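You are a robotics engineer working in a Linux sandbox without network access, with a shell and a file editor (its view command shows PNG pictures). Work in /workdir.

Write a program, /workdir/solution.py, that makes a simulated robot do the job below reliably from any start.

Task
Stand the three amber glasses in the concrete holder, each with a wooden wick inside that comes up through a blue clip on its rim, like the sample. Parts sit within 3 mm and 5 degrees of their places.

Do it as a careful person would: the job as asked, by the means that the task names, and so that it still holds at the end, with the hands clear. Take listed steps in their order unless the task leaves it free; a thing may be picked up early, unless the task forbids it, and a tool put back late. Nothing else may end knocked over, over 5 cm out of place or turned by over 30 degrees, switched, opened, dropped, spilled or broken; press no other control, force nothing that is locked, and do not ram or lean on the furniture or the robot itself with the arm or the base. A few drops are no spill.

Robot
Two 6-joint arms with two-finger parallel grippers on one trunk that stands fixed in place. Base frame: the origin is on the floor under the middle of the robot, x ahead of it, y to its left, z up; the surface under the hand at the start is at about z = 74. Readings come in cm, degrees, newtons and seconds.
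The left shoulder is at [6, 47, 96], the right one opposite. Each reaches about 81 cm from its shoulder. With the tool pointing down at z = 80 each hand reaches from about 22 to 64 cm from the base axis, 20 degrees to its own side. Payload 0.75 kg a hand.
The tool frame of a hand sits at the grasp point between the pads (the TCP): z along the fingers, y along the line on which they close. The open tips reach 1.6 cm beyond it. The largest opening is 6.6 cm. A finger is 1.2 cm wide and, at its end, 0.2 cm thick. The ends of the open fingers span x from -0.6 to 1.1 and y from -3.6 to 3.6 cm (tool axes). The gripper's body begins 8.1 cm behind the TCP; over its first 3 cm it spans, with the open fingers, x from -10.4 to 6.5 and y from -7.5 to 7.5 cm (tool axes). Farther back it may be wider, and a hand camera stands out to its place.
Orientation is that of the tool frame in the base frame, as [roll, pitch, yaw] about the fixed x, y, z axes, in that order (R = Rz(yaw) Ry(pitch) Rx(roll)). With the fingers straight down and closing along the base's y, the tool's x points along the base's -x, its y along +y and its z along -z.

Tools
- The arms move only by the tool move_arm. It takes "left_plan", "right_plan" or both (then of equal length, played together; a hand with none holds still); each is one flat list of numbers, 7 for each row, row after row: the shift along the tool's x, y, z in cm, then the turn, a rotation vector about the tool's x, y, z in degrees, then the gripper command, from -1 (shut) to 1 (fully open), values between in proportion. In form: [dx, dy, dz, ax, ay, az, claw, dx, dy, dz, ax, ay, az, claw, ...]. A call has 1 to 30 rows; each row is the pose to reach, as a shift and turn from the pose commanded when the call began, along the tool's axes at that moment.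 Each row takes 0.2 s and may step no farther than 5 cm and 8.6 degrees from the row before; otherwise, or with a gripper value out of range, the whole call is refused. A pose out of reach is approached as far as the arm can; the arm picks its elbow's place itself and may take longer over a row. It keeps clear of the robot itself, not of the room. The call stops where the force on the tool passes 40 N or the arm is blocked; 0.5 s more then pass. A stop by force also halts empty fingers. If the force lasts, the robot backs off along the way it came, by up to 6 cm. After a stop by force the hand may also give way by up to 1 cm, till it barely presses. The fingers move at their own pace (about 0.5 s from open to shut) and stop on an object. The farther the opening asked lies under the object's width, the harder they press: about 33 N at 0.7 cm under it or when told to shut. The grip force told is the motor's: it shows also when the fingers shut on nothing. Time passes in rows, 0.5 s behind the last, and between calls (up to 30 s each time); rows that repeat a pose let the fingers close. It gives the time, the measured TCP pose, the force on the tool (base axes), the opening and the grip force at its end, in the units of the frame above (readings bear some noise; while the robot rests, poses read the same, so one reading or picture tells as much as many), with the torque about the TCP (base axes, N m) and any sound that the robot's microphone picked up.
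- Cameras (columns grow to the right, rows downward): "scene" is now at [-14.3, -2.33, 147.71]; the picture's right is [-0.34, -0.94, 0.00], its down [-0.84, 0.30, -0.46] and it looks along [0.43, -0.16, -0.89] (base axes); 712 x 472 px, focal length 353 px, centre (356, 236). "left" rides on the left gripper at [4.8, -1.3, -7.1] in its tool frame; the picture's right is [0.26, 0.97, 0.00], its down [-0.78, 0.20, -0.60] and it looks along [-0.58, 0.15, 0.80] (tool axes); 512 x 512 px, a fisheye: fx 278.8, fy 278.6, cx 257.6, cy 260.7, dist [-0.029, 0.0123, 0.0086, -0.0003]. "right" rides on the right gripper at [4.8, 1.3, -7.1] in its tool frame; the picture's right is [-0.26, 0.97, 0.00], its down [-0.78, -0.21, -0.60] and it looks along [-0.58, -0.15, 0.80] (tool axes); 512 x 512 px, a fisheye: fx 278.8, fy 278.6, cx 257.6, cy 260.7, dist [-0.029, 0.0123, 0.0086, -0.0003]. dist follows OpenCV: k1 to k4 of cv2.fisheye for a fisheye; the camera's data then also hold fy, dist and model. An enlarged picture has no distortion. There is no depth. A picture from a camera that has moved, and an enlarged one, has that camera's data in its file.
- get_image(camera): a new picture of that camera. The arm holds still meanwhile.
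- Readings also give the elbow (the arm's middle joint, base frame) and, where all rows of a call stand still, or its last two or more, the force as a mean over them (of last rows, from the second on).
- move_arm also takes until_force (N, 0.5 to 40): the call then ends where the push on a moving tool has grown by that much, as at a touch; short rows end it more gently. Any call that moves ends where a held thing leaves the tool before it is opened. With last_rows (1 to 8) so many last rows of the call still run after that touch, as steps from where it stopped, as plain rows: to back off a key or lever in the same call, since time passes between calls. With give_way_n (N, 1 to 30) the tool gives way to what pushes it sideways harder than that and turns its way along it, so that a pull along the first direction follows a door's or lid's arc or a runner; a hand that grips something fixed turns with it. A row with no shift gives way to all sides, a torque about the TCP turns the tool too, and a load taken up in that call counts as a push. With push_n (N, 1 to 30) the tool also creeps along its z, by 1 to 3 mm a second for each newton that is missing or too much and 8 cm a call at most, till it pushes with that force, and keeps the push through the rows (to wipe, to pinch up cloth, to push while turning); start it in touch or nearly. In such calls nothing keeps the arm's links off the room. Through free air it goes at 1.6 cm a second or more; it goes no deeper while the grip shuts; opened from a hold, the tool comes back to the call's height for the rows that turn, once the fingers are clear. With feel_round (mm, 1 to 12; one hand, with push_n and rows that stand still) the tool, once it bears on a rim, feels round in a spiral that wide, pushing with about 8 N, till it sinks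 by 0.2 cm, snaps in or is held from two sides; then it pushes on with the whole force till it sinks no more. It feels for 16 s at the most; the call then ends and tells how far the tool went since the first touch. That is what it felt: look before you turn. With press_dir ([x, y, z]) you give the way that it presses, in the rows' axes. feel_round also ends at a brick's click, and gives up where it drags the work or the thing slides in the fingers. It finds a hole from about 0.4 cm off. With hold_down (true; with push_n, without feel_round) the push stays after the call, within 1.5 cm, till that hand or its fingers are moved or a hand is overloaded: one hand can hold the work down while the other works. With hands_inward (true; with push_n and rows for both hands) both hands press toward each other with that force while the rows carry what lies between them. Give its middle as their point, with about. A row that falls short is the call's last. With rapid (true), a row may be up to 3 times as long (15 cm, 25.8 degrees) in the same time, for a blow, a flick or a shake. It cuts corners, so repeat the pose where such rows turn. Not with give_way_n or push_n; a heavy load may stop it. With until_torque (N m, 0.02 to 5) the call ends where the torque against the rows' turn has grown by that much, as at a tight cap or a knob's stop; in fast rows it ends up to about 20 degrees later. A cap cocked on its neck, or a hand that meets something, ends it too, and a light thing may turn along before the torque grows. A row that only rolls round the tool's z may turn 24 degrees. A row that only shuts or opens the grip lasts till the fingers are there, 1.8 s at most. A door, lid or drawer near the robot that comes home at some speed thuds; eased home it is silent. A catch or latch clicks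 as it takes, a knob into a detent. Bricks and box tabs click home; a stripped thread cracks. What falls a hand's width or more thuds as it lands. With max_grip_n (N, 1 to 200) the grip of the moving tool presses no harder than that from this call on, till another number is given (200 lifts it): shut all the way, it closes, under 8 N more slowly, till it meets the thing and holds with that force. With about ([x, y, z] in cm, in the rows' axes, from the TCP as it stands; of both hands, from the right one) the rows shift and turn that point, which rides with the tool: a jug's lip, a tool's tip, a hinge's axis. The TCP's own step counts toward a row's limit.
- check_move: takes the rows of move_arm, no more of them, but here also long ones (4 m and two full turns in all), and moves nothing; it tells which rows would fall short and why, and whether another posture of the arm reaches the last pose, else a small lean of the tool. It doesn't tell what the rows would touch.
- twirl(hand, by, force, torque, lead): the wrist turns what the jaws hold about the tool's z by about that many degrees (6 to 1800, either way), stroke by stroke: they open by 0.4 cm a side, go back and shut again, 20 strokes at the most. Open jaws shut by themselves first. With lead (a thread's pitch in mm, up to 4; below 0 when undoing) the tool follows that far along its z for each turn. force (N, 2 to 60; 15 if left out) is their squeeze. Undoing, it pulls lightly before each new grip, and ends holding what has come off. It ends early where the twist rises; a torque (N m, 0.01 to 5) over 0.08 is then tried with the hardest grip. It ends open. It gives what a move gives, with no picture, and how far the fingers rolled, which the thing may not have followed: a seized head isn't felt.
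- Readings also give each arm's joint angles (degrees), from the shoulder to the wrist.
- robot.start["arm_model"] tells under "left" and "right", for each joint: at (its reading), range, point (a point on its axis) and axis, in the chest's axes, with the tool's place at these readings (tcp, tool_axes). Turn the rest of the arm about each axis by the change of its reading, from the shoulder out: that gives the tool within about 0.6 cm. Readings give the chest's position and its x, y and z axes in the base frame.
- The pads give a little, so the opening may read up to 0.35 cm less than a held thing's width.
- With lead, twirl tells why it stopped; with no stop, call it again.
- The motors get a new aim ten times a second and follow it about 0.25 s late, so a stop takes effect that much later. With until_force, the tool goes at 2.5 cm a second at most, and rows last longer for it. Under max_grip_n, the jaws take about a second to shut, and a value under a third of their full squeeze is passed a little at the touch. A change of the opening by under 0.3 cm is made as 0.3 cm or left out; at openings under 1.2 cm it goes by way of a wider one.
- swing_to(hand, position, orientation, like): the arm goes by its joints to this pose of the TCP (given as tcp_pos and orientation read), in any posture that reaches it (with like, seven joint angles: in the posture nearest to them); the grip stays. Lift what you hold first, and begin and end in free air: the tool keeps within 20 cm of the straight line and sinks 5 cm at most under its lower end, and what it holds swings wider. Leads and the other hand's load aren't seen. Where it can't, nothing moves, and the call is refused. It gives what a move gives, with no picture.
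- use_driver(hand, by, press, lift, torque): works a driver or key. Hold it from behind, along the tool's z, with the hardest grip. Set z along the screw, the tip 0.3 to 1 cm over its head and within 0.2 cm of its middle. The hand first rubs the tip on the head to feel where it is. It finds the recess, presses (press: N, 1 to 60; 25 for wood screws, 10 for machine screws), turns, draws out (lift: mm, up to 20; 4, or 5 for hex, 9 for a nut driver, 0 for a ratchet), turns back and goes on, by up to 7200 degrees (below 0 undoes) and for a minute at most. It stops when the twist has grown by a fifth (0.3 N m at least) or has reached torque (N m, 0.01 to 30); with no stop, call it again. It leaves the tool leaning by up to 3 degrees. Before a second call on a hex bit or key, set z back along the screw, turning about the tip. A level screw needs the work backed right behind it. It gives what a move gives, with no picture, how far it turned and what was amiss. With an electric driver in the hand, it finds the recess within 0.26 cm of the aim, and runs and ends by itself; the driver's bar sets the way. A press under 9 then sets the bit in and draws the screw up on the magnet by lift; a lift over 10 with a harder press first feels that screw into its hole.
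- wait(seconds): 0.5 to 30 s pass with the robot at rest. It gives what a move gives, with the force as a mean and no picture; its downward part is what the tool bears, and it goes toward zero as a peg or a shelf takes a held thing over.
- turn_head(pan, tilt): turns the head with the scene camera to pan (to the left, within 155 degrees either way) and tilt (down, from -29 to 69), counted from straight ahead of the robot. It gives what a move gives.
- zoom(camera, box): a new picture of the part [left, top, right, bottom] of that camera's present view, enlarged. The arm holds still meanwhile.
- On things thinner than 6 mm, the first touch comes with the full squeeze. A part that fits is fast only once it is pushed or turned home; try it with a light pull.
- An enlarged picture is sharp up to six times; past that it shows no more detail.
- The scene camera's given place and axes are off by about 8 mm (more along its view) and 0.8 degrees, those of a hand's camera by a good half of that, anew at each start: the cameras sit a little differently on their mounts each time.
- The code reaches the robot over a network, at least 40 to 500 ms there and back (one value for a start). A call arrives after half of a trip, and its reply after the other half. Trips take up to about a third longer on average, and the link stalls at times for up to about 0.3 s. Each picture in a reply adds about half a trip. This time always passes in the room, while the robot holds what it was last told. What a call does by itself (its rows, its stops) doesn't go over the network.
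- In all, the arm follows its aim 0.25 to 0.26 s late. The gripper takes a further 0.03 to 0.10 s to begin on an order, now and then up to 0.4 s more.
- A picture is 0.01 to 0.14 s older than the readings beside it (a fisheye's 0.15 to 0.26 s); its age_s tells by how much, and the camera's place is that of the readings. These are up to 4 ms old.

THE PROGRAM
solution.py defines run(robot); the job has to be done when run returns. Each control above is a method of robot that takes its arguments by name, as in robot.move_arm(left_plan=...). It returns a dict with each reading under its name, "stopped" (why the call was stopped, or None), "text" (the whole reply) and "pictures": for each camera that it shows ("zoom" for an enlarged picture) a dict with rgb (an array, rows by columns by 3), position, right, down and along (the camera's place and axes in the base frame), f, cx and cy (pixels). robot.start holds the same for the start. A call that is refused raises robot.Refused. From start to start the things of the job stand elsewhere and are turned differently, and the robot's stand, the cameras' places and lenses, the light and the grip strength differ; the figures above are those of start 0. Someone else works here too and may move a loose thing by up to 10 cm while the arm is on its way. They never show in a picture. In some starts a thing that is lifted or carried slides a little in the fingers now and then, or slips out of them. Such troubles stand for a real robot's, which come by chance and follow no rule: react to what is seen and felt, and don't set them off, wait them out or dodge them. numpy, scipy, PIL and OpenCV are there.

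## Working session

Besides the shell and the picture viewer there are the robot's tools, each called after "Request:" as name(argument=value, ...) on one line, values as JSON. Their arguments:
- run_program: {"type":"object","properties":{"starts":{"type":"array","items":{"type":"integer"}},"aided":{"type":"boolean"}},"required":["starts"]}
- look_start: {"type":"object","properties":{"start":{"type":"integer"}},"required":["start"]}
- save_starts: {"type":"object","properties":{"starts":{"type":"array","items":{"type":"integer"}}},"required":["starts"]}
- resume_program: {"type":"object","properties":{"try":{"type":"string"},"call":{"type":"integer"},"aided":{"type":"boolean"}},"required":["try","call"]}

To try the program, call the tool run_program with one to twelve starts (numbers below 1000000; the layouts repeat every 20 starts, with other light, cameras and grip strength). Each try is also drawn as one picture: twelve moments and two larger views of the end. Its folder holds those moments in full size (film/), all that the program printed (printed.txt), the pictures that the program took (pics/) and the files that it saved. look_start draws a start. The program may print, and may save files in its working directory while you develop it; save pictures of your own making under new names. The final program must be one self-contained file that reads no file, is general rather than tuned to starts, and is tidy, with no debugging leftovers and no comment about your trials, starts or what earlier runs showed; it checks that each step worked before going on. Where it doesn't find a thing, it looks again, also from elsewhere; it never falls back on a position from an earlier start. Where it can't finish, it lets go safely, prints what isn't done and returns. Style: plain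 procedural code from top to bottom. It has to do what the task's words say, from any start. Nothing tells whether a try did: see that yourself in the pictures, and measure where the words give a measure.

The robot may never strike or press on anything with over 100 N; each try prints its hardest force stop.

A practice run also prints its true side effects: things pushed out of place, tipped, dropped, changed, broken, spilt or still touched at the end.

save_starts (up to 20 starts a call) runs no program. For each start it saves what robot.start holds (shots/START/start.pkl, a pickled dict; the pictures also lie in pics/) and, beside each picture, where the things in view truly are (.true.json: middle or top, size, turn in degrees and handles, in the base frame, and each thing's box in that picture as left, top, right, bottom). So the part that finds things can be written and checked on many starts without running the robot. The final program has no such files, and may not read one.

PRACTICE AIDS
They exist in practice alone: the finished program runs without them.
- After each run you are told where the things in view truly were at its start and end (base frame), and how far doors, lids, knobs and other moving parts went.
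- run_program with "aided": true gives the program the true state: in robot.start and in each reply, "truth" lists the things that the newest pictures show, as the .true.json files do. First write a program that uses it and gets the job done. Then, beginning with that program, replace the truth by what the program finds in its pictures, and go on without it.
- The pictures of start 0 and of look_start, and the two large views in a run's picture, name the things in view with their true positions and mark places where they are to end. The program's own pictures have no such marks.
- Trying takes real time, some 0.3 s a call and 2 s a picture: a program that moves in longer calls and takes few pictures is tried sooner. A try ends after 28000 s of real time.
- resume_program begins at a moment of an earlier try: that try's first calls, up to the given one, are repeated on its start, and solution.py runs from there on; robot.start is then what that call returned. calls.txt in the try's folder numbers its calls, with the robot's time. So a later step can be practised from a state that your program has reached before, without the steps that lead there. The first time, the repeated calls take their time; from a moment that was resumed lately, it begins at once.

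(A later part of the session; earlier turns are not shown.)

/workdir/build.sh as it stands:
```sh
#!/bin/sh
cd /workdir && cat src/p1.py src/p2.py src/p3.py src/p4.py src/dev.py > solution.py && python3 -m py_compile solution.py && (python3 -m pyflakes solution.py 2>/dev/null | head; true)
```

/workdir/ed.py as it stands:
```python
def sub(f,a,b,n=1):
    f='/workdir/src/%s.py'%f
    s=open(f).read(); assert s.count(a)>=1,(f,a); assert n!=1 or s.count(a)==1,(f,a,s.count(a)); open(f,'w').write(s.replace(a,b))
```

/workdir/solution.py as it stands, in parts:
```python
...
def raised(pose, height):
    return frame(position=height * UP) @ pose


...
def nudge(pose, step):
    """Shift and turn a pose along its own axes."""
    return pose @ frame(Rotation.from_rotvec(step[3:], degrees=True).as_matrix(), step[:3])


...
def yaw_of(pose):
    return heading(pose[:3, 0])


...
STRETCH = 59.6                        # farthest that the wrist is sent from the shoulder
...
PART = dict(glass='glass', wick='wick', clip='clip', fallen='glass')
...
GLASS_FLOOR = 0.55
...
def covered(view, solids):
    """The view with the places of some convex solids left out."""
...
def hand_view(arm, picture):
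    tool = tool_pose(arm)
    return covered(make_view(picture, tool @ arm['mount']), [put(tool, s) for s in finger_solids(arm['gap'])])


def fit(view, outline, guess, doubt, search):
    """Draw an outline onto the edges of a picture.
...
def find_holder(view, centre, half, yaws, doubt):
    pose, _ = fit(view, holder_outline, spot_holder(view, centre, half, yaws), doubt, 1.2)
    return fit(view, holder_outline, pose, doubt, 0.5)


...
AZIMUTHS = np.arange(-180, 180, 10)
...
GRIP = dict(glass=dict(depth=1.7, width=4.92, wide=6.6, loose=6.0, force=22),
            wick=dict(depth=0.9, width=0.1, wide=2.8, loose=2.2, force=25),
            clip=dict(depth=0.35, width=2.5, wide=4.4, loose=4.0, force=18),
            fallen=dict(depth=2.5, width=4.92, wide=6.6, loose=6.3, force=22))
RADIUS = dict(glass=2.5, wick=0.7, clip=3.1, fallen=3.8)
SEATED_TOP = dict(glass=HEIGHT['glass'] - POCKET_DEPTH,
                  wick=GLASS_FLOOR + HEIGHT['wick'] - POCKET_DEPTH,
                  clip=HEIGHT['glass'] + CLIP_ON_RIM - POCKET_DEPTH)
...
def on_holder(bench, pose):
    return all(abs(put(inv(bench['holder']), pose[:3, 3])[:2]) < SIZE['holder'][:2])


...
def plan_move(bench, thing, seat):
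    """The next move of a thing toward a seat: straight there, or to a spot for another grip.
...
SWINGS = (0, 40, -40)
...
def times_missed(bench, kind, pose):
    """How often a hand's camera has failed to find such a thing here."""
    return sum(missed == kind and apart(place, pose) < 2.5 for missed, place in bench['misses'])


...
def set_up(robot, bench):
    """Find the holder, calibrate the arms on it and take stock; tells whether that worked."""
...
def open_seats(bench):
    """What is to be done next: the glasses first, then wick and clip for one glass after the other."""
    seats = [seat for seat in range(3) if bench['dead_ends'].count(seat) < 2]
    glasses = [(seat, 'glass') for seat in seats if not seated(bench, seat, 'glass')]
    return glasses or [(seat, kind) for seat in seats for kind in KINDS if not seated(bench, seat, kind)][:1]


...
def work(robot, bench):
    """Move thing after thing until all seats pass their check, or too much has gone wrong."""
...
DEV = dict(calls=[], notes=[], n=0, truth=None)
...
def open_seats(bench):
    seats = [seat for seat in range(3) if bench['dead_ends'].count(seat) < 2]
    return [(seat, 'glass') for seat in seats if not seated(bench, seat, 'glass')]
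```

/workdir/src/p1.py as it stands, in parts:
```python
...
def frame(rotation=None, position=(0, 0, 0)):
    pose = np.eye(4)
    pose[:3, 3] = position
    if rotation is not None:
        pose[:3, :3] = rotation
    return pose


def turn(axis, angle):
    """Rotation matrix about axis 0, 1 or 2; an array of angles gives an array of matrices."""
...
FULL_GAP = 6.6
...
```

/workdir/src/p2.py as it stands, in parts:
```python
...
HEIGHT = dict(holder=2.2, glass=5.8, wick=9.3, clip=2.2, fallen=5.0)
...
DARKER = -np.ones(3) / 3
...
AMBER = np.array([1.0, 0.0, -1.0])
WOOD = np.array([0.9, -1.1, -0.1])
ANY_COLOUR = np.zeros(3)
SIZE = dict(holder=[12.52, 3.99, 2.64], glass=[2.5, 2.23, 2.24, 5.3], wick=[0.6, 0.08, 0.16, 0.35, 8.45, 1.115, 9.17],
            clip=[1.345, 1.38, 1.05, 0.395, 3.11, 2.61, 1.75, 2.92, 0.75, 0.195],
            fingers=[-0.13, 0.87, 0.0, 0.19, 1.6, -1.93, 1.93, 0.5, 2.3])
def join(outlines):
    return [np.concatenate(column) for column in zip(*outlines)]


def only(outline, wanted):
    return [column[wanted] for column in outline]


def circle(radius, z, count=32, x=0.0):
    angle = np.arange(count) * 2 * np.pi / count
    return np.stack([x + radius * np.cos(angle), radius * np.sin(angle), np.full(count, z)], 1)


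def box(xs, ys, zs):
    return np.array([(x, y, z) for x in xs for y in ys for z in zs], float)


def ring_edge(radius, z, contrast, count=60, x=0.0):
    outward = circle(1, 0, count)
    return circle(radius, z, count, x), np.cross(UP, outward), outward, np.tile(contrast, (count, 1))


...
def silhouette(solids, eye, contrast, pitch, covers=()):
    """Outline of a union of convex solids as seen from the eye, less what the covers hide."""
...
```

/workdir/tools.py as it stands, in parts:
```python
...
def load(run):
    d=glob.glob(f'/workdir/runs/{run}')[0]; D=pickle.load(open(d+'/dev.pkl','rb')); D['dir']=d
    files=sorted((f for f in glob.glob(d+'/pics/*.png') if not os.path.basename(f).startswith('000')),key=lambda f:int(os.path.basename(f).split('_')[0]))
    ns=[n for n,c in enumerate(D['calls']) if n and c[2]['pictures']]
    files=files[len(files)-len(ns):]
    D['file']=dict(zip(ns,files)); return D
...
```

```bash
cd /workdir && sed -n 330,600p src/p4.py; cat t_sum.py
```

```text
        pose, quality = best_fit(view, clip_outline, [guess], (0.3, 0.3, 0.3, 5, 5, 6), 0.2, 0.4)
    else:
        pose, quality = fit(view, fallen_outline, guess, (0.3, 0.05, 0.1, 0.1, 1, 0.5), 0.4)
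    note('hold', kind=kind, guess=guess, pose=pose, quality=quality, arm=arm, call=view['call'])  # DEV
    if quality < dict(glass=0.38, fallen=0.3, wick=0.5, clip=0.5)[kind] or not gap_fits(arm, kind):
        say('hold lost', kind, round(quality, 2), arm['gap'])  # DEV
        return False
    arm['hold'], arm['load']['pose'] = inv(tool) @ pose, pose
    return True


def pick(robot, bench, arm, thing, move):
    kind, angles = thing['kind'], (move['start'], move['tilt'], move['roll'])
    grip, hover = GRIP[kind], GRIP[kind]['depth'] + 2.3
    set_fingers(robot, call_arm(robot, bench, arm), grip['wide'])
    if not (travel(robot, bench, arm, raised(grip_pose(kind, thing['pose'], *angles), hover))
            and relocate(look(robot, arm), thing, 1.2)):
        return False
    goal = grip_pose(kind, thing['pose'], *angles)
    if not (glide(robot, arm, [raised(goal, hover), raised(goal, 1.8)], 1.0) and home_in(robot, arm, goal, 0.25)):
        return False
    note('at grip', goal=goal, arm=arm)  # DEV
    set_fingers(robot, arm, 0, max_grip_n=grip['force'])
    if not gap_fits(arm, kind):
        return False
    pose, yaw = thing['pose'], yaw_of(thing['pose'])
    if kind != 'clip':
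        pose = upright(*pose[:3, 3], yaw + wrap(move['start'] - yaw, 180))   # the fingers square it up
    arm['load'], arm['hold'] = thing, inv(tool_pose(arm)) @ rolling(thing['pose'], move['roll']) @ pose
    arm['hold'][1, 3] = 0
    return (glide(robot, arm, [raised(goal, 2.0)], 0.7, learn=False) and measure_hold(look(robot, arm), arm)
            and (kind != 'glass' or lean_of(thing['pose']) < 8))


def past_load(view, arm):
    """The view without what the held thing hides."""
    kind, pose = arm['load']['kind'], arm['load']['pose']
    if kind == 'clip':
        solids = clip_solids()
    else:
        radius = GLASS_RADIUS if kind == 'glass' else 0.6
        solids = [np.r_[circle(radius, 0, 12), circle(radius, -HEIGHT[kind], 12)],
                  circle(max(radius, 1.1), -HEIGHT[kind], 12)]
    return covered(view, [put(pose, solid) for solid in solids])


def find_seat(view, bench, seat, kind):
    """Where this view puts the top of a thing that sits in a seat, if it shows the seat."""
    if kind == 'glass':
        others = [put(thing['pose'], np.r_[circle(GLASS_RADIUS, 0, 12), circle(GLASS_RADIUS, -5, 12)])
                  for thing in bench['things'] if thing['seat'] is not None and thing['kind'] == 'glass']
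        holder, quality = fit(covered(view, others), holder_outline, bench['holder'], (0.25, 0.25, 0.2, 0.5, 0.4, 0.3), 0.5)
        note('seat', kind=kind, seat=seat, guess=bench['holder'], pose=holder, quality=quality, camera=view['camera'], call=view['call'])  # DEV
        return seat_pose(dict(holder=holder), seat, kind)[:3, 3] if quality > 0.4 else None
    rim, quality = fit(view, glass_outline, seated(bench, seat, 'glass')['pose'], (0.4, 0.4, 0.3, 0.7, 0.7, 0.1), 0.5)
    note('seat', kind=kind, seat=seat, guess=seated(bench, seat, 'glass')['pose'], pose=rim, quality=quality, camera=view['camera'], call=view['call'])  # DEV
    return rim[:3, 3] + (SEATED_TOP[kind] - SEATED_TOP['glass']) * UP if quality > 0.5 else None


def reach_down(robot, arm, pose, slack):
    """Lower the held thing to a pose; tells whether nothing held it up on the way."""
    goal = pose @ inv(arm['hold'])
    return glide(robot, arm, [goal], 0.5, learn=False) and tool_pose(arm)[2, 3] - goal[2, 3] < slack


def hover(robot, arm, pose, within):
    """Bring the held thing to a pose in free air, minding its lower end."""
    foot = arm['hold'] @ upright(0, 0, -HEIGHT[arm['load']['kind']])
    return home_in(robot, arm, pose @ inv(arm['hold']), within, foot)


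def insert(robot, bench, arm, seat, place):
    """Lower the held thing into its seat; tells whether it got all the way."""
    kind = arm['load']['kind']
    entry = raised(place, ENTRY_DEPTH[kind])
    if kind == 'clip':
        entry[:2, 3] += (seated(bench, seat, 'wick')['pose'] - seated(bench, seat, 'glass')['pose'])[:2, 3]
    if not hover(robot, arm, raised(entry, 0.4), 0.3 if kind == 'wick' else 0.1):
        return False
    note('entry', goal=raised(entry, 0.4) @ inv(arm['hold']), arm=arm)  # DEV
    if kind == 'glass':
        return reach_down(robot, arm, place, 0.65)
    if not (reach_down(robot, arm, raised(entry, -1.3), 0.8) and reach_down(robot, arm, raised(place, 1.8), 0.8)):
        return False
    if kind == 'wick':
        return hover(robot, arm, raised(place, 0.3), 0.07)
    return reach_down(robot, arm, raised(place, -0.4), 0.9)


def put_down(robot, bench, arm, move, margin=1.6):
    """Carry the held thing to its seat or spot, lower it, let go and see whether it stands there."""
    thing, seat = arm['load'], move['seat']
    if move.get('stand'):
        thing['kind'], arm['hold'] = 'glass', arm['hold'] @ LYING
    kind = thing['kind']
    yaw = move['end'] - hand_angles(inv(arm['hold']))[0]
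    if kind == 'clip' and seat is not None:
        yaw += wrap(yaw_of(seated(bench, seat, 'wick')['pose']) - yaw, 180)
    place = upright(*move['place'][:3, 3], yaw)
    above = raised(place, margin + 0.2 + (0 if seat is None else ENTRY_DEPTH[kind]))
    if not travel(robot, bench, arm, above @ inv(arm['hold']), margin):
        return False
    view = look(robot, arm)
    held = measure_hold(view, arm)
    if seat is None:
        if not (gap_fits(arm, kind) and hover(robot, arm, raised(place, 0.5), 0.3)
                and reach_down(robot, arm, raised(place, 0.1), 1.2)):
            return False
    else:
        top = find_seat(past_load(view, arm), bench, seat, kind) if held else None
        if top is None:
            say('seat not seen', kind)  # DEV
            return False
        place = upright(*top, yaw)
        if not insert(robot, bench, arm, seat, place):
            say('stuck', kind)  # DEV
            return False
    note('down', goal=place @ inv(arm['hold']), arm=arm)  # DEV
    set_fingers(robot, arm, GRIP[kind]['loose'])
    thing.update(pose=place, seat=seat)
    arm['load'] = None
    glide(robot, arm, [within_reach(arm, raised(tool_pose(arm), 5.5))], 0.8, learn=False)
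    set_fingers(robot, arm, FULL_GAP)
    return relocate(look(robot, arm), thing, 1.5) if seat is None else check_seat(robot, bench, seat, arm)


# ---------------------------------------------------------------- the job

def open_seats(bench):
    """What is to be done next: the glasses first, then wick and clip for one glass after the other."""
    seats = [seat for seat in range(3) if bench['dead_ends'].count(seat) < 2]
    glasses = [(seat, 'glass') for seat in seats if not seated(bench, seat, 'glass')]
    return glasses or [(seat, kind) for seat in seats for kind in KINDS if not seated(bench, seat, kind)][:1]


def choose(bench):
    """The hardest of the open seats and the thing that gets there most easily, as move, thing and seat.

    Whatever is on the holder without being seated comes first, from the top down.
    """
    loose = [thing for thing in bench['things'] if thing['seat'] is None]
    astray = sorted((thing for thing in loose if on_holder(bench, thing['pose'])),
                    key=lambda thing: KINDS.index(PART[thing['kind']]))[-1:]
    options = []
    for seat, kind in open_seats(bench):
        moves = [(plan_move(bench, thing, seat), thing, seat) for thing in astray or loose if PART[thing['kind']] == kind]
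        options += sorted((entry for entry in moves if entry[0]['cost'] < np.inf), key=lambda entry: entry[0]['cost'])[:1]
    options = options or [(plan_move(bench, thing, None), thing, None) for thing in astray]
    return max((entry for entry in options if entry[0]['cost'] < np.inf), key=lambda entry: entry[0]['cost'], default=None)


def advance(robot, bench):
    """Move one thing; tells whether that worked. A grip that failed is shunned from then on."""
    choice = choose(bench)
    if choice is None:
        say('nothing to take')  # DEV
        search_table(robot, bench)
        choice = choose(bench)
    if choice is None:
        bench['dead_ends'] += [seat for seat, _ in open_seats(bench)]
    if choice is None or not examine(robot, bench, choice[1], bench['arms'][choice[0]['arm']]):
        return False
    _, thing, seat = choice
    move = plan_move(bench, thing, seat)
    if move['cost'] == np.inf:
        bench['misses'].append((PART[thing['kind']], thing['pose']))
        return False
    arm = bench['arms'][move['arm']]
    say(thing['kind'], thing['pose'][:2, 3].round(), arm['hand'], move['tilt'], move['roll'], move['seat'])  # DEV
    setback = dict(kind=thing['kind'], arm=arm, tilt=move['tilt'], pose=thing['pose'], azimuth=move['start'])
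    if pick(robot, bench, arm, thing, move):
        if put_down(robot, bench, arm, move):
            return True
        setback.update(pose=move['place'], azimuth=move['end'])
    bench['setbacks'].append(setback)
    return False


def check_load(robot, bench, arm):
    """A thing that has left the hand is struck off the list, unless it has dropped into or onto a glass."""
    load = arm['load']
    kind, load['pose'] = PART[load['kind']], tool_pose(arm) @ arm['hold']
    if gap_fits(arm, kind) and (kind != 'wick' or measure_hold(look(robot, arm), arm)):
        return
    say('lost', kind, load['pose'][:3, 3])  # DEV
    arm['load'], bench['misses'] = None, []
    bench['things'] = [thing for thing in bench['things'] if thing is not load]
    if kind != 'glass' and any(thing['seat'] is not None for thing in stack_at(bench, load['pose'])):
        load['pose'] = upright(*load['pose'][:2, 3], bench['holder'][2, 3] + SEATED_TOP[kind] + 0.5)
        bench['things'].append(load)


def recover(robot, bench):
    """After a step that failed: set down what is still held, take stock and check the seats."""
    for arm in bench['arms']:
        if arm['load']:
            check_load(robot, bench, arm)
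        if arm['load']:
            bench['scene'] = scene_view(robot, bench)
            move = plan_move(bench, arm['load'], None)
            if move['cost'] < np.inf:
                put_down(robot, bench, arm, move, margin=4)     # it may have slid down in the fingers
            if arm['load']:
                return
        if arm['claw'] < 1:
            set_fingers(robot, arm, min(arm['gap'] + 2, FULL_GAP))
    survey(robot, bench)
    search_table(robot, bench)
    check_seats(robot, bench)


def work(robot, bench):
    """Move thing after thing until all seats pass their check, or too much has gone wrong."""
    troubles = 0
    for _ in range(80):
        if not open_seats(bench):
            if check_seats(robot, bench):
                return
        elif any(arm['load'] for arm in bench['arms']) or not advance(robot, bench):
            troubles += 1
            say('TROUBLE')  # DEV
            recover(robot, bench)
            if troubles >= 25:
                return


def let_go(robot, arm):
    """Lower what is still held until it bears on something, and draw the open hand away upward."""
    while tool_pose(arm)[2, 3] > TABLE + 2.5:
        if not reach_down(robot, arm, raised(tool_pose(arm) @ arm['hold'], -1), 0.6):
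            break
    set_fingers(robot, arm, FULL_GAP)
    arm['load'] = None
    glide(robot, arm, [within_reach(arm, raised(tool_pose(arm), 8))], 0.8, learn=False)


def run(robot):
    bench = dict(arms=[make_arm(robot, hand) for hand in ('left', 'right')], things=[], fixtures=[], samples=[],
                 misses=[], setbacks=[], dead_ends=[], scene_shift=np.zeros(3))
    if not set_up(robot, bench):
        print('Nothing is done: the holder was not found.')
        return
    work(robot, bench)
    for arm in bench['arms']:
        if arm['load']:
            let_go(robot, arm)
        park(robot, bench, arm)
    for seat in range(3):
        for kind in KINDS:
            if not seated(bench, seat, kind):
                print('Not done: the', kind, 'of pocket', seat + 1)
from tools import *
import sys,re
V={}
for pat in sys.argv[1:]:
  for d in sorted(glob.glob('runs/'+pat)):
    D=load(os.path.basename(d)); S=D['said']
    for i,s in enumerate(S):
        if 'TROUBLE' in s or 'amiss' in s: print(d[5:],' / '.join(x for x in S[max(i-3,0):i+3] if 'check' not in x or 'amiss' in s))
        if ' check ' in s:
            k=s.split()[3]; V.setdefault(k,[]).append([float(x) for x in re.findall(r'-?\d+\.\d*',s)])
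        if 'calibrated' in s: V.setdefault('cal',[]).append([float(x) for x in s.split()[2:]])
    for t,n,kw in D['notes']:
        if t=='holder': V.setdefault('holder',[]).append([kw['quality'],kw['shift']])
        if t=='hold': V.setdefault('hold '+kw['kind'],[]).append([kw['quality']])
        if t=='seat': V.setdefault('seat '+kw['kind'],[]).append([kw['quality']])
for k,v in V.items():
    v=np.array(v); print(k,len(v),'min',v.min(0),'p5',np.percentile(v,5,0),'med',np.median(v,0),'p95',np.percentile(v,95,0),'max',v.max(0))
```

```bash
cd /workdir && mkdir -p old/v4 && cp src/p?.py old/v4/ && cat ed.py && cat > tidy1.py <<'EOF'
from ed import sub
sub('p2', '''SIZE = dict(holder=[12.52, 3.99, 2.64], glass=[2.5, 2.23, 2.24, 5.3], wick=[0.6, 0.08, 0.16, 0.35, 8.45, 1.115, 9.17],
            clip=[1.345, 1.38, 1.05, 0.395, 3.11, 2.61, 1.75, 2.92, 0.75, 0.195],
            fingers=[-0.13, 0.87, 0.0, 0.19, 1.6, -1.93, 1.93, 0.5, 2.3])

''', '')
sub('p2', '''POCKETS = (-8.2, 0.0, 8.2)
POCKET_DEPTH = 1.0
GLASS_RADIUS = 2.5
''', '''HOLDER_HALF = (12.52, 3.99)           # half its length and width
POCKETS = (-8.2, 0.0, 8.2)
POCKET_RADIUS = 2.64
POCKET_DEPTH = 1.0
GLASS_RADIUS = 2.5
GLASS_BORE = 2.23
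''')
sub('p2', '''    a, b, r = SIZE['holder']
    outlines = [ring_edge(r, 0, DARKER / 0.08, x=x) for x in POCKETS]
''', '''    a, b = HOLDER_HALF
    outlines = [ring_edge(POCKET_RADIUS, 0, DARKER / 0.08, x=x) for x in POCKETS]
''')
sub('p2', '''    outer, inner, floor, depth = SIZE['glass']
    ring = ring_edge(floor, -depth, AMBER / 0.15)
    mouth = ring[0] + (eye - ring[0]) * depth / (eye[2] + depth)
    return join([ring_edge(outer, 0, AMBER / 0.22, 120), ring_edge(inner, 0, -AMBER / 0.15, 40),
                 only(ring, norm(mouth, axis=1) < inner - 0.2)])
''', '''    depth = 5.3
    floor = ring_edge(GLASS_BORE, -depth, AMBER / 0.15)
    mouth = floor[0] + (eye - floor[0]) * depth / (eye[2] + depth)
    return join([ring_edge(GLASS_RADIUS, 0, AMBER / 0.22, 120), ring_edge(GLASS_BORE, 0, -AMBER / 0.15, 40),
                 only(floor, norm(mouth, axis=1) < GLASS_BORE - 0.2)])
''')
sub('p2', '''    w, t, cut, drop, length, disc, depth = SIZE['wick']
    strip = np.r_[box((-w, w), (-t, t), (-length, -drop)), box((cut - w, w - cut), (-t, t), (0,))]
    return join([silhouette([strip], eye, (WOOD + DARKER / 3) / 0.08, 0.06),
                 silhouette([circle(disc, -depth)], eye, ANY_COLOUR, 0.06, [box((-w, w), (-t, t), (-depth, 0))])])
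''', '''    """A wooden strip with trimmed corners on a round foot."""
    width, thickness, foot = (-0.6, 0.6), (-0.08, 0.08), -9.17
    strip = np.r_[box(width, thickness, (-8.45, -0.35)), box((-0.44, 0.44), thickness, (0,))]
    return join([silhouette([strip], eye, (WOOD + DARKER / 3) / 0.08, 0.06),
                 silhouette([circle(1.115, foot)], eye, ANY_COLOUR, 0.06, [box(width, thickness, (foot, 0))])])
''')
sub('p2', '''    hub, under, top, w, reach, inner, knee, toe, a, b = SIZE['clip']
    solids = [np.r_[circle(hub, -under), circle(hub, -0.08), circle(hub - 0.08, 0)]]
    hook = np.r_[box((-w, w), (inner, reach), (-top, -knee)), box((-w, w), (toe, reach), (-2.2,))]
    for angle in (0, 120, 240):
        solids += [solid @ turn(2, angle).T for solid in (box((-w, w), (1, reach), (-under, -top)), hook)]
    return solids
''', '''    """A round hub with three spokes, each ending in a hook that goes outside the rim."""
    radius, width, reach, top, underside = 1.345, (-0.395, 0.395), 3.11, -1.05, -1.38
    hub = np.r_[circle(radius, underside), circle(radius, -0.08), circle(radius - 0.08, 0)]
    spoke = box(width, (1, reach), (underside, top))
    hook = np.r_[box(width, (2.61, reach), (top, -1.75)), box(width, (2.92, reach), (-HEIGHT['clip'],))]
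    return [hub] + [solid @ turn(2, angle).T for angle in (0, 120, 240) for solid in (spoke, hook)]
''')
sub('p2', '''def finger_outline(eye):
    xa, xb, ya, yb, z, xc, xd, yc, yd = SIZE['fingers']
    finger = np.r_[box((xa, xb), (ya, yb), (z,)), box((xc, xd), (yc, yd), (-3.5,))] + [0, FULL_GAP / 2, 0]
    outline = join([silhouette([finger * [1, s, 1]], eye, DARKER / 0.25, 0.06) for s in (-1, 1)])
    return only(outline, outline[0][:, 2] > -2.6)


OUTLINE = dict(holder=holder_outline, glass=glass_outline, wick=wick_outline, clip=clip_outline)
''', '''def finger_ends(gap):
    """The tip and the root of one finger in the tool frame."""
    aside = [0, gap / 2, 0]
    return box((-0.13, 0.87), (0, 0.19), (1.6,)) + aside, box((-1.93, 1.93), (0.5, 2.3), (-3.5,)) + aside


def finger_solids(gap):
    """Both fingers in the tool frame, slice by slice."""
    tip, root = finger_ends(gap)
    cuts = [tip + (root - tip) * share for share in np.linspace(0, 1.5, 7)]
    return [np.r_[a, b] * [1, s, 1] for a, b in zip(cuts, cuts[1:]) for s in (-1, 1)]


def finger_outline(eye):
    finger = np.concatenate(finger_ends(FULL_GAP))
    outline = join([silhouette([finger * [1, s, 1]], eye, DARKER / 0.25, 0.06) for s in (-1, 1)])
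    return only(outline, outline[0][:, 2] > -2.6)
''')
sub('p2', '''def finger_solids(gap):
    """Both fingers in the tool frame, slice by slice."""
    xa, xb, ya, yb, z, xc, xd, yc, yd = SIZE['fingers']
    tip, root = box((xa, xb), (ya, yb), (z,)), box((xc, xd), (yc, yd), (-3.5,))
    cuts = [tip + (root - tip) * share + [0, gap / 2, 0] for share in np.linspace(0, 1.5, 7)]
    return [np.r_[a, b] * [1, s, 1] for a, b in zip(cuts, cuts[1:]) for s in (-1, 1)]


''', '')
sub('p3', "< SIZE['holder'][:2])", "< HOLDER_HALF)")
EOF
python3 tidy1.py && grep -n "SIZE\|OUTLINE" src/p?.py; cat > final.sh <<'EOF'
#!/bin/sh
cd /workdir && (cat src/p1.py; echo; echo; cat src/p2.py src/p3.py src/p4.py) | grep -v '# DEV$' | cat -s > /tmp/s.py
python3 - <<'PY'
import re
s=''.join(open('/workdir/src/p%d.py'%i).read().strip('\n')+'\n\n\n' for i in (1,2,3,4)).rstrip('\n')+'\n'
s=''.join(l for l in s.splitlines(True) if not l.rstrip().endswith('# DEV'))
open('/workdir/solution.py','w').write(s)
PY
python3 -m py_compile solution.py
EOF
chmod +x final.sh && ./final.sh && wc solution.py && awk 'length>120{print FILENAME":"FNR": "length": "$0}' solution.py
```

```text
def sub(f,a,b,n=1):
    f='/workdir/src/%s.py'%f
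    s=open(f).read(); assert s.count(a)>=1,(f,a); assert n!=1 or s.count(a)==1,(f,a,s.count(a)); open(f,'w').write(s.replace(a,b))
 1482  8977 70438 solution.py
solution.py:790: 124:                     & (abs(AZIMUTHS) < 165) & ((shoulder < 67) & (abs(forearm) < 80) & (pitch > 20) & (pitch < 112)).all(0))
solution.py:902: 131:         foot = np.concatenate([circle(max(RADIUS[load['kind']], 1.1) * share, -HEIGHT[load['kind']], 12) for share in (0, 0.5, 1)])
solution.py:980: 124:         fits = [find_holder(view, holder[:2, 3], (half, half), yaw_of(holder) + np.arange(-9, 10, 3), (2, 2, 2, 15, 15, 15))
solution.py:994: 123:         mounts = [nudge(np.eye(4), np.r_[0, 0, 0, slip]) @ arm['mount'] for arm, slip in zip(arms, x[12:18].reshape(2, 3))]
solution.py:1000: 122:         return np.r_[x[:12] / 2, x[12:18] / 0.3, (np.reshape(errors, (-1, 6)) / (0.08, 0.08, 0.1, 0.7, 0.3, 0.2)).ravel()]
solution.py:1088: 126:                        or on_holder(bench, thing['pose']) and times_missed(bench, thing['kind'], thing['pose']) < len(SWINGS)]
solution.py:1164: 121: ENTRY_DEPTH = dict(glass=POCKET_DEPTH, wick=HEIGHT['glass'] - GLASS_FLOOR, clip=SEATED_TOP['wick'] - SEATED_TOP['glass'])
solution.py:1241: 124:         slid = [nudge(guess, np.array([0, 0, -drop, 0, angle, 0])) for drop in (0, 0.6, 1.2, 1.8) for angle in (0, 18, -18)]
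solution.py:1293: 124:         holder, quality = fit(covered(view, others), holder_outline, bench['holder'], (0.25, 0.25, 0.2, 0.5, 0.4, 0.3), 0.5)
solution.py:1381: 122:         moves = [(plan_move(bench, thing, seat), thing, seat) for thing in astray or loose if PART[thing['kind']] == kind]
solution.py:1382: 122:         options += sorted((entry for entry in moves if entry[0]['cost'] < np.inf), key=lambda entry: entry[0]['cost'])[:1]
solution.py:1384: 123:     return max((entry for entry in options if entry[0]['cost'] < np.inf), key=lambda entry: entry[0]['cost'], default=None)
```

```bash
cd /workdir && cat > tidy2.py <<'EOF'
from ed import sub
sub('p3', '''        possible = (allowed & (stretch < STRETCH - 0.8) & (stretch > 24) & (room > 0.4) & (abs(twist) < 115)
                    & (abs(AZIMUTHS) < 165) & ((shoulder < 67) & (abs(forearm) < 80) & (pitch > 20) & (pitch < 112)).all(0))
''', '''        in_range = ((shoulder < 67) & (abs(forearm) < 80) & (pitch > 20) & (pitch < 112)).all(0)
        possible = (allowed & in_range & (stretch < STRETCH - 0.8) & (stretch > 24) & (room > 0.4)
                    & (abs(twist) < 115) & (abs(AZIMUTHS) < 165))
''')
sub('p3', '''        foot = np.concatenate([circle(max(RADIUS[load['kind']], 1.1) * share, -HEIGHT[load['kind']], 12) for share in (0, 0.5, 1)])
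''', '''        radius, length = max(RADIUS[load['kind']], 1.1), HEIGHT[load['kind']]
        foot = np.concatenate([circle(radius * share, -length, 12) for share in (0, 0.5, 1)])
''')
sub('p4', '''        view = hand_view(dict(arm, q=q), picture)
        fits = [find_holder(view, holder[:2, 3], (half, half), yaw_of(holder) + np.arange(-9, 10, 3), (2, 2, 2, 15, 15, 15))
                for half in (2, 4, 7)]
''', '''        view, yaws = hand_view(dict(arm, q=q), picture), yaw_of(holder) + np.arange(-9, 10, 3)
        fits = [find_holder(view, holder[:2, 3], (half, half), yaws, (2, 2, 2, 15, 15, 15)) for half in (2, 4, 7)]
''')
sub('p4', '''        mounts = [nudge(np.eye(4), np.r_[0, 0, 0, slip]) @ arm['mount'] for arm, slip in zip(arms, x[12:18].reshape(2, 3))]
''', '''        slips = x[12:18].reshape(2, 3)
        mounts = [nudge(np.eye(4), np.r_[0, 0, 0, slip]) @ arm['mount'] for arm, slip in zip(arms, slips)]
''')
sub('p4', '''        return np.r_[x[:12] / 2, x[12:18] / 0.3, (np.reshape(errors, (-1, 6)) / (0.08, 0.08, 0.1, 0.7, 0.3, 0.2)).ravel()]
''', '''        errors = np.reshape(errors, (-1, 6)) / (0.08, 0.08, 0.1, 0.7, 0.3, 0.2)
        return np.r_[x[:12] / 2, x[12:18] / 0.3, errors.ravel()]
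''')
sub('p4', '''    bench['things'] = [thing for thing in before if thing['seat'] is not None
                       or on_holder(bench, thing['pose']) and times_missed(bench, thing['kind'], thing['pose']) < len(SWINGS)]
''', '''    bench['things'] = [thing for thing in before if thing['seat'] is not None
                       or on_holder(bench, thing['pose']) and not ruled_out(bench, thing['kind'], thing['pose'])]
''')
sub('p4', '''def spot_loose(view, kind, centre, half):''', '''def ruled_out(bench, kind, pose):
    return times_missed(bench, kind, pose) >= len(SWINGS)


def spot_loose(view, kind, centre, half):''')
sub('p4', "len(alike) == 3 or times_missed(bench, kind, pose) >= len(SWINGS)", "len(alike) == 3 or ruled_out(bench, kind, pose)")
sub('p4', '''ENTRY_DEPTH = dict(glass=POCKET_DEPTH, wick=HEIGHT['glass'] - GLASS_FLOOR, clip=SEATED_TOP['wick'] - SEATED_TOP['glass'])
''', '''ENTRY_DEPTH = dict(glass=POCKET_DEPTH,
                   wick=HEIGHT['glass'] - GLASS_FLOOR,
                   clip=SEATED_TOP['wick'] - SEATED_TOP['glass'])
''')
sub('p4', '''        slid = [nudge(guess, np.array([0, 0, -drop, 0, angle, 0])) for drop in (0, 0.6, 1.2, 1.8) for angle in (0, 18, -18)]
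''', '''        slid = [nudge(guess, np.array([0, 0, -drop, 0, angle, 0]))
                for drop in (0, 0.6, 1.2, 1.8) for angle in (0, 18, -18)]
''')
sub('p4', '''        holder, quality = fit(covered(view, others), holder_outline, bench['holder'], (0.25, 0.25, 0.2, 0.5, 0.4, 0.3), 0.5)
''', '''        doubt = (0.25, 0.25, 0.2, 0.5, 0.4, 0.3)
        holder, quality = fit(covered(view, others), holder_outline, bench['holder'], doubt, 0.5)
''')
sub('p4', '''    options = []
    for seat, kind in open_seats(bench):
        moves = [(plan_move(bench, thing, seat), thing, seat) for thing in astray or loose if PART[thing['kind']] == kind]
        options += sorted((entry for entry in moves if entry[0]['cost'] < np.inf), key=lambda entry: entry[0]['cost'])[:1]
    options = options or [(plan_move(bench, thing, None), thing, None) for thing in astray]
    return max((entry for entry in options if entry[0]['cost'] < np.inf), key=lambda entry: entry[0]['cost'], default=None)
''', '''    options = []
    for seat, kind in open_seats(bench):
        options += easiest(bench, [thing for thing in astray or loose if PART[thing['kind']] == kind], seat)
    return max(options or easiest(bench, astray, None), key=lambda entry: entry[0]['cost'], default=None)
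''')
sub('p4', '''def choose(bench):''', '''def easiest(bench, things, seat):
    """A list with the cheapest move of one of these things toward a seat; it is empty if none can be moved."""
    moves = [(plan_move(bench, thing, seat), thing, seat) for thing in things]
    return sorted((entry for entry in moves if entry[0]['cost'] < np.inf), key=lambda entry: entry[0]['cost'])[:1]


def choose(bench):''')
EOF
python3 tidy2.py && ./final.sh && awk 'length>120{print FILENAME":"FNR": "length": "$0}' solution.py
cat > lint.py <<'EOF'
import ast,builtins,symtable,re
s=open('solution.py').read(); t=ast.parse(s)
top=set()
for n in t.body:
    if isinstance(n,ast.FunctionDef): top.add(n.name)
    elif isinstance(n,ast.Assign):
        for x in n.targets:
            for y in ast.walk(x):
                if isinstance(y,ast.Name): top.add(y.id)
    elif isinstance(n,(ast.Import,ast.ImportFrom)):
        for a in n.names: top.add(a.asname or a.name)
used={n.id for n in ast.walk(t) if isinstance(n,ast.Name) and isinstance(n.ctx,ast.Load)}
print('unused top',top-used)
def walk(tb):
    for sy in tb.get_symbols():
        if sy.is_global() and sy.get_name() not in top and not hasattr(builtins,sy.get_name()): print('undefined',tb.get_name(),sy.get_name())
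    for c in tb.get_children(): walk(c)
walk(symtable.symtable(s,'s','exec'))
for f in t.body:
    if isinstance(f,ast.FunctionDef):
        st={n.id for n in ast.walk(f) if isinstance(n,ast.Name) and isinstance(n.ctx,ast.Store)}|{a.arg for a in f.args.args}
        ld={n.id for n in ast.walk(f) if isinstance(n,ast.Name) and isinstance(n.ctx,ast.Load)}
        if st-ld-{'_'}: print('unused local',f.name,st-ld-{'_'})
        if st&top: print('shadow',f.name,st&top)
EOF
python3 lint.py; grep -n "DEV\|say(\|note(" solution.py
```

```text
unused top set()
undefined top kind
shadow silhouette {'run'}
shadow pick {'hover'}
```

```bash
cd /workdir && cat > tidy3.py <<'EOF'
from ed import sub
sub('p2', '''        run = np.arange(0, ends[-1], pitch / norm(corners.mean(0) - eye))
        k = np.searchsorted(ends, run, 'right') - 1
''', '''        marks = np.arange(0, ends[-1], pitch / norm(corners.mean(0) - eye))
        k = np.searchsorted(ends, marks, 'right') - 1
''')
sub('p2', "((run - ends[k]) / lengths[k])", "((marks - ends[k]) / lengths[k])")
sub('p4', "grip, hover = GRIP[kind], GRIP[kind]['depth'] + 2.3", "grip, height = GRIP[kind], GRIP[kind]['depth'] + 2.3")
sub('p4', "*angles), hover))", "*angles), height))")
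sub('p4', "[raised(goal, hover), raised(goal, 1.8)]", "[raised(goal, height), raised(goal, 1.8)]")
sub('p4', '''    if not set_up(robot, bench):
        print('Nothing is done: the holder was not found.')
        return
    work(robot, bench)
''', '''    try:
        if not set_up(robot, bench):
            print('Nothing is done: the holder was not found.')
            return
        work(robot, bench)
    except robot.Refused as refusal:
        print('The work ends early, as a call was refused:', refusal)
''')
EOF
python3 tidy3.py && ./final.sh && python3 lint.py && ./build.sh && tail -3 solution.py
```

```text
unused top {'run'}
undefined top kind
    except Exception: print(traceback.format_exc())
    print('calls', DEV['n'], 'cpu', round(time.process_time() - t))
    pickle.dump(DEV, open('dev.pkl', 'wb'))
```

Request:
run_program(starts=[4,9,17], aided=true)

```text
start 4: the program ran to its end; ended at 663 s after 285 calls; force stops 0; side effects: none; picture: runs/029_start4/film.png
truly, at the start (base frame, cm): amber glass middle [43.5, 17.9, 76.9], turned -26.0 degrees; wooden wick middle [44.4, -25.2, 79.4], turned -77.0 degrees; blue centring clip middle [40.9, 3.5, 75.1], turned -63.0 degrees; amber glass middle [34.6, 20.5, 76.9], turned -73.0 degrees; wooden wick middle [44.7, -29.4, 79.4], turned -97.0 degrees; blue centring clip middle [36.3, -20.2, 75.1], turned -113.0 degrees; amber glass middle [38.4, -8.0, 76.9], turned 132.0 degrees; wooden wick middle [45.0, -33.5, 79.4], turned -70.0 degrees; blue centring clip middle [31.7, -35.2, 74.7], turned 87.0 degrees; wick rack middle [44.7, -29.4, 74.9], turned -85.0 degrees; grey concrete holder middle [50.5, -2.0, 75.1], turned -90.0 degrees; desk socket switch middle [62.3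, -30.5, 77.0], turned to 12.0 degrees (shut -12.0, open 12.0); glued sample middle [42.9, 33.1, 79.5], turned -81.0 degrees; warming table plug middle [62.6, -34.7, 78.0], turned 90.0 degrees; green felt pad middle [63.0, 10.0, 75.1]; black bottle cap middle [71.0, 16.0, 83.2], turned 74.0 degrees
truly, at the end (base frame, cm): amber glass middle [50.6, -10.1, 78.1], turned -66.0 degrees; wooden wick middle [50.6, -2.0, 80.4], turned -130.0 degrees; blue centring clip middle [51.0, -2.4, 81.3], turned -131.0 degrees; amber glass middle [50.6, 6.3, 78.1], turned -81.0 degrees; wooden wick middle [50.5, -10.1, 80.4], turned -140.0 degrees; blue centring clip middle [50.9, -10.5, 81.3], turned -140.0 degrees; amber glass middle [50.5, -2.0, 78.1], turned 132.0 degrees; wooden wick middle [50.7, 6.3, 80.4], turned 50.0 degrees; blue centring clip middle [50.1, 6.7, 81.3], turned 50.0 degrees; glued sample middle [42.9, 33.1, 79.5], turned -81.0 degrees; wick rack middle [44.4, -29.4, 74.9], turned -84.0 degrees; warming table plug middle [62.6, -34.7, 78.0], turned 90.0 degrees; desk socket switch middle [62.3, -30.5, 77.0], turned to 12.0 degrees (shut -12.0, open 12.0); gift box lid middle [65.0, 29.5, 77.1], turned 86.0 degrees; brown gift box middle [65.0, 29.5, 75.7], turned 86.0 degrees
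truly, parts that move: desk socket switch turns from -12 (shut) to 12 (open) degrees: 12 at the start, 12 to 12 on the way, 12 at the end; brown clothes peg jaw turns from 0 (shut) to 12 (open) degrees: -0 at the start, -0 to -0 on the way, -0 at the end
calls 285 cpu 34

start 9: the program ran to its end; ended at 785 s after 298 calls; force stops 0; side effects: none; picture: runs/029_start9/film.png
truly, at the start (base frame, cm): amber glass middle [37.3, 12.8, 76.9], turned 171.0 degrees; wooden wick middle [43.2, -24.8, 79.4], turned -61.0 degrees; blue centring clip middle [53.7, 23.1, 75.1], turned -26.0 degrees; amber glass middle [34.5, 23.4, 76.9], turned 22.0 degrees; wooden wick middle [44.7, -28.7, 79.4], turned -81.0 degrees; blue centring clip middle [34.9, -21.9, 75.1], turned 93.0 degrees; amber glass middle [36.7, -11.2, 76.9], turned -105.0 degrees; wooden wick middle [46.2, -32.6, 79.4], turned -54.0 degrees; blue centring clip middle [36.8, -0.3, 75.1], turned 93.0 degrees; wick rack middle [44.7, -28.7, 74.9], turned -69.0 degrees; grey concrete holder middle [50.5, -2.0, 75.1], turned -90.0 degrees; desk socket switch middle [62.3, -30.5, 77.0], turned to 12.0 degrees (shut -12.0, open 12.0); warming table plug middle [62.6, -34.7, 78.0], turned 90.0 degrees; glued sample middle [49.3, 33.4, 79.5], turned -98.0 degrees
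truly, at the end (base frame, cm): amber glass middle [50.4, -10.3, 78.1], turned 152.0 degrees; wooden wick middle [50.5, 6.3, 80.4], turned -129.0 degrees; blue centring clip middle [51.0, 6.0, 81.3], turned -129.0 degrees; amber glass middle [50.5, 6.3, 78.1], turned 12.0 degrees; wooden wick middle [50.5, -1.9, 80.4], turned -131.0 degrees; blue centring clip middle [50.0, -9.8, 81.3], turned 39.0 degrees; amber glass middle [50.5, -1.9, 78.1], turned -105.0 degrees; wooden wick middle [50.5, -10.3, 80.4], turned -140.0 degrees; blue centring clip middle [50.0, -1.6, 81.3], turned 49.0 degrees; glued sample middle [49.3, 33.4, 79.5], turned -98.0 degrees; wick rack middle [44.5, -28.8, 74.9], turned -69.0 degrees; warming table plug middle [62.6, -34.7, 78.0], turned 90.0 degrees; desk socket switch middle [62.3, -30.5, 77.0], turned to 12.0 degrees (shut -12.0, open 12.0); gift box lid middle [65.0, 29.5, 77.1], turned 86.0 degrees; brown gift box middle [65.0, 29.5, 75.7], turned 86.0 degrees
truly, parts that move: desk socket switch turns from -12 (shut) to 12 (open) degrees: 12 at the start, 12 to 12 on the way, 12 at the end; brown clothes peg jaw turns from 0 (shut) to 12 (open) degrees: -0 at the start, -0 to -0 on the way, -0 at the end
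calls 298 cpu 31

start 17: the program ran to its end; ended at 888 s after 339 calls; force stops 0; side effects: none; picture: runs/029_start17/film.png
truly, at the start (base frame, cm): amber glass middle [49.3, 27.5, 76.9], turned -16.0 degrees; wooden wick middle [45.7, -10.3, 79.4], turned -48.0 degrees; blue centring clip middle [36.6, 9.1, 75.1], turned 119.0 degrees; amber glass middle [41.1, 24.5, 76.9], turned -162.0 degrees; wooden wick middle [48.1, -13.8, 79.4], turned -68.0 degrees; blue centring clip middle [40.5, -27.3, 75.1], turned 145.0 degrees; amber glass middle [32.9, 30.1, 76.9], turned -99.0 degrees; wooden wick middle [50.4, -17.3, 79.4], turned -41.0 degrees; blue centring clip middle [40.7, -0.3, 75.1], turned -134.0 degrees; wick rack middle [48.1, -13.8, 74.9], turned -56.0 degrees; grey concrete holder middle [50.5, 8.0, 75.1], turned -90.0 degrees; glued sample middle [49.9, 42.2, 79.5], turned -99.0 degrees; black bottle cap middle [71.0, 26.0, 83.2], turned 74.0 degrees; green felt pad middle [63.0, 20.0, 75.1]; gift box lid middle [65.0, 39.5, 77.1], turned 86.0 degrees; desk socket switch middle [62.3, -20.5, 77.0], turned to 12.0 degrees (shut -12.0, open 12.0)
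truly, at the end (base frame, cm): amber glass middle [50.6, 8.1, 78.1], turned -26.0 degrees; wooden wick middle [50.6, 0.1, 80.4], turned 49.0 degrees; blue centring clip middle [50.2, 0.3, 81.3], turned 49.0 degrees; amber glass middle [50.5, -0.1, 78.1], turned 147.0 degrees; wooden wick middle [50.5, 16.1, 80.4], turned -29.0 degrees; blue centring clip middle [50.1, 15.6, 81.3], turned 150.0 degrees; amber glass middle [50.5, 16.1, 78.1], turned -119.0 degrees; wooden wick middle [50.7, 8.0, 80.4], turned 139.0 degrees; blue centring clip middle [51.1, 8.5, 81.3], turned -41.0 degrees; glued sample middle [49.9, 42.2, 79.5], turned -99.0 degrees; gift box lid middle [65.0, 39.5, 77.1], turned 86.0 degrees; brown gift box middle [65.0, 39.5, 75.7], turned 86.0 degrees; warming table plug middle [62.6, -24.7, 78.0], turned 90.0 degrees; wick rack middle [47.8, -13.9, 74.9], turned -55.0 degrees; desk socket switch middle [62.3, -20.5, 77.0], turned to 12.0 degrees (shut -12.0, open 12.0)
truly, parts that move: desk socket switch turns from -12 (shut) to 12 (open) degrees: 12 at the start, 12 to 12 on the way, 12 at the end; scale power key slides from 0 (shut) to 2 (open) mm: -0 at the start, -0 to -0 on the way, -0 at the end; brown clothes peg jaw turns from 0 (shut) to 12 (open) degrees: -0 at the start, -0 to -0 on the way, -0 at the end
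calls 339 cpu 39
```

```bash
cd /workdir && python3 t_sum.py '029*' && ./final.sh && python3 lint.py && grep -c "DEV\|truth\|pickle\|open(" solution.py; tail -32 solution.py; ls runs/029_start17
```

```text
cal 3 min [10.  9. 19.] p5 [10.   9.1 19.2] med [10. 10. 21.] p95 [10.  10.  50.7] max [10. 10. 54.]
rim 39 min [ 0.62  0.   -0.11] p5 [ 0.67  0.19 -0.06] med [0.88 1.   0.03] p95 [0.95 1.71 0.1 ] max [0.96 2.9  0.12]
wick 12 min [ 0.67 -0.   -0.09] p5 [ 0.67  0.01 -0.07] med [0.79 0.11 0.07] p95 [0.9  0.21 0.25] max [0.92 0.22 0.26]
clip 18 min [ 0.79  0.81  0.1  -0.09 -0.09  1.28] p5 [ 0.85  0.82  0.27 -0.07 -0.08  1.31] med [0.92 0.95 0.5  0.02 0.02 1.39] p95 [0.95 0.98 1.37 0.17 0.07 1.46] max [0.95 0.98 1.8  0.22 0.09 1.58]
holder 3 min [0.61 0.  ] p5 [0.62 0.  ] med [0.64 0.  ] p95 [0.81 0.  ] max [0.83 0.  ]
hold glass 20 min [0.61] p5 [0.61] med [0.82] p95 [0.89] max [0.89]
seat glass 9 min [0.72] p5 [0.73] med [0.8] p95 [0.89] max [0.9]
hold wick 22 min [0.83] p5 [0.86] med [0.94] p95 [0.97] max [0.97]
seat wick 9 min [0.7] p5 [0.71] med [0.94] p95 [0.96] max [0.97]
hold clip 20 min [0.85] p5 [0.86] med [0.9] p95 [0.94] max [0.96]
seat clip 9 min [0.66] p5 [0.68] med [0.86] p95 [0.95] max [0.97]
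unused top {'run'}
undefined top kind
0
            if troubles >= 25:
                return


def let_go(robot, arm):
    """Lower what is still held until it bears on something, and draw the open hand away upward."""
    while tool_pose(arm)[2, 3] > TABLE + 2.5:
        if not reach_down(robot, arm, raised(tool_pose(arm) @ arm['hold'], -1), 0.6):
            break
    set_fingers(robot, arm, FULL_GAP)
    arm['load'] = None
    glide(robot, arm, [within_reach(arm, raised(tool_pose(arm), 8))], 0.8, learn=False)


def run(robot):
    bench = dict(arms=[make_arm(robot, hand) for hand in ('left', 'right')], things=[], fixtures=[], samples=[],
                 misses=[], setbacks=[], dead_ends=[], scene_shift=np.zeros(3))
    try:
        if not set_up(robot, bench):
            print('Nothing is done: the holder was not found.')
            return
        work(robot, bench)
    except robot.Refused as refusal:
        print('The work ends early, as a call was refused:', refusal)
    for arm in bench['arms']:
        if arm['load']:
            let_go(robot, arm)
        park(robot, bench, arm)
    for seat in range(3):
        for kind in KINDS:
            if not seated(bench, seat, kind):
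                print('Not done: the', kind, 'of pocket', seat + 1)
calls.txt
dev.pkl
film
film.png
pics
printed.txt
solution.py
```

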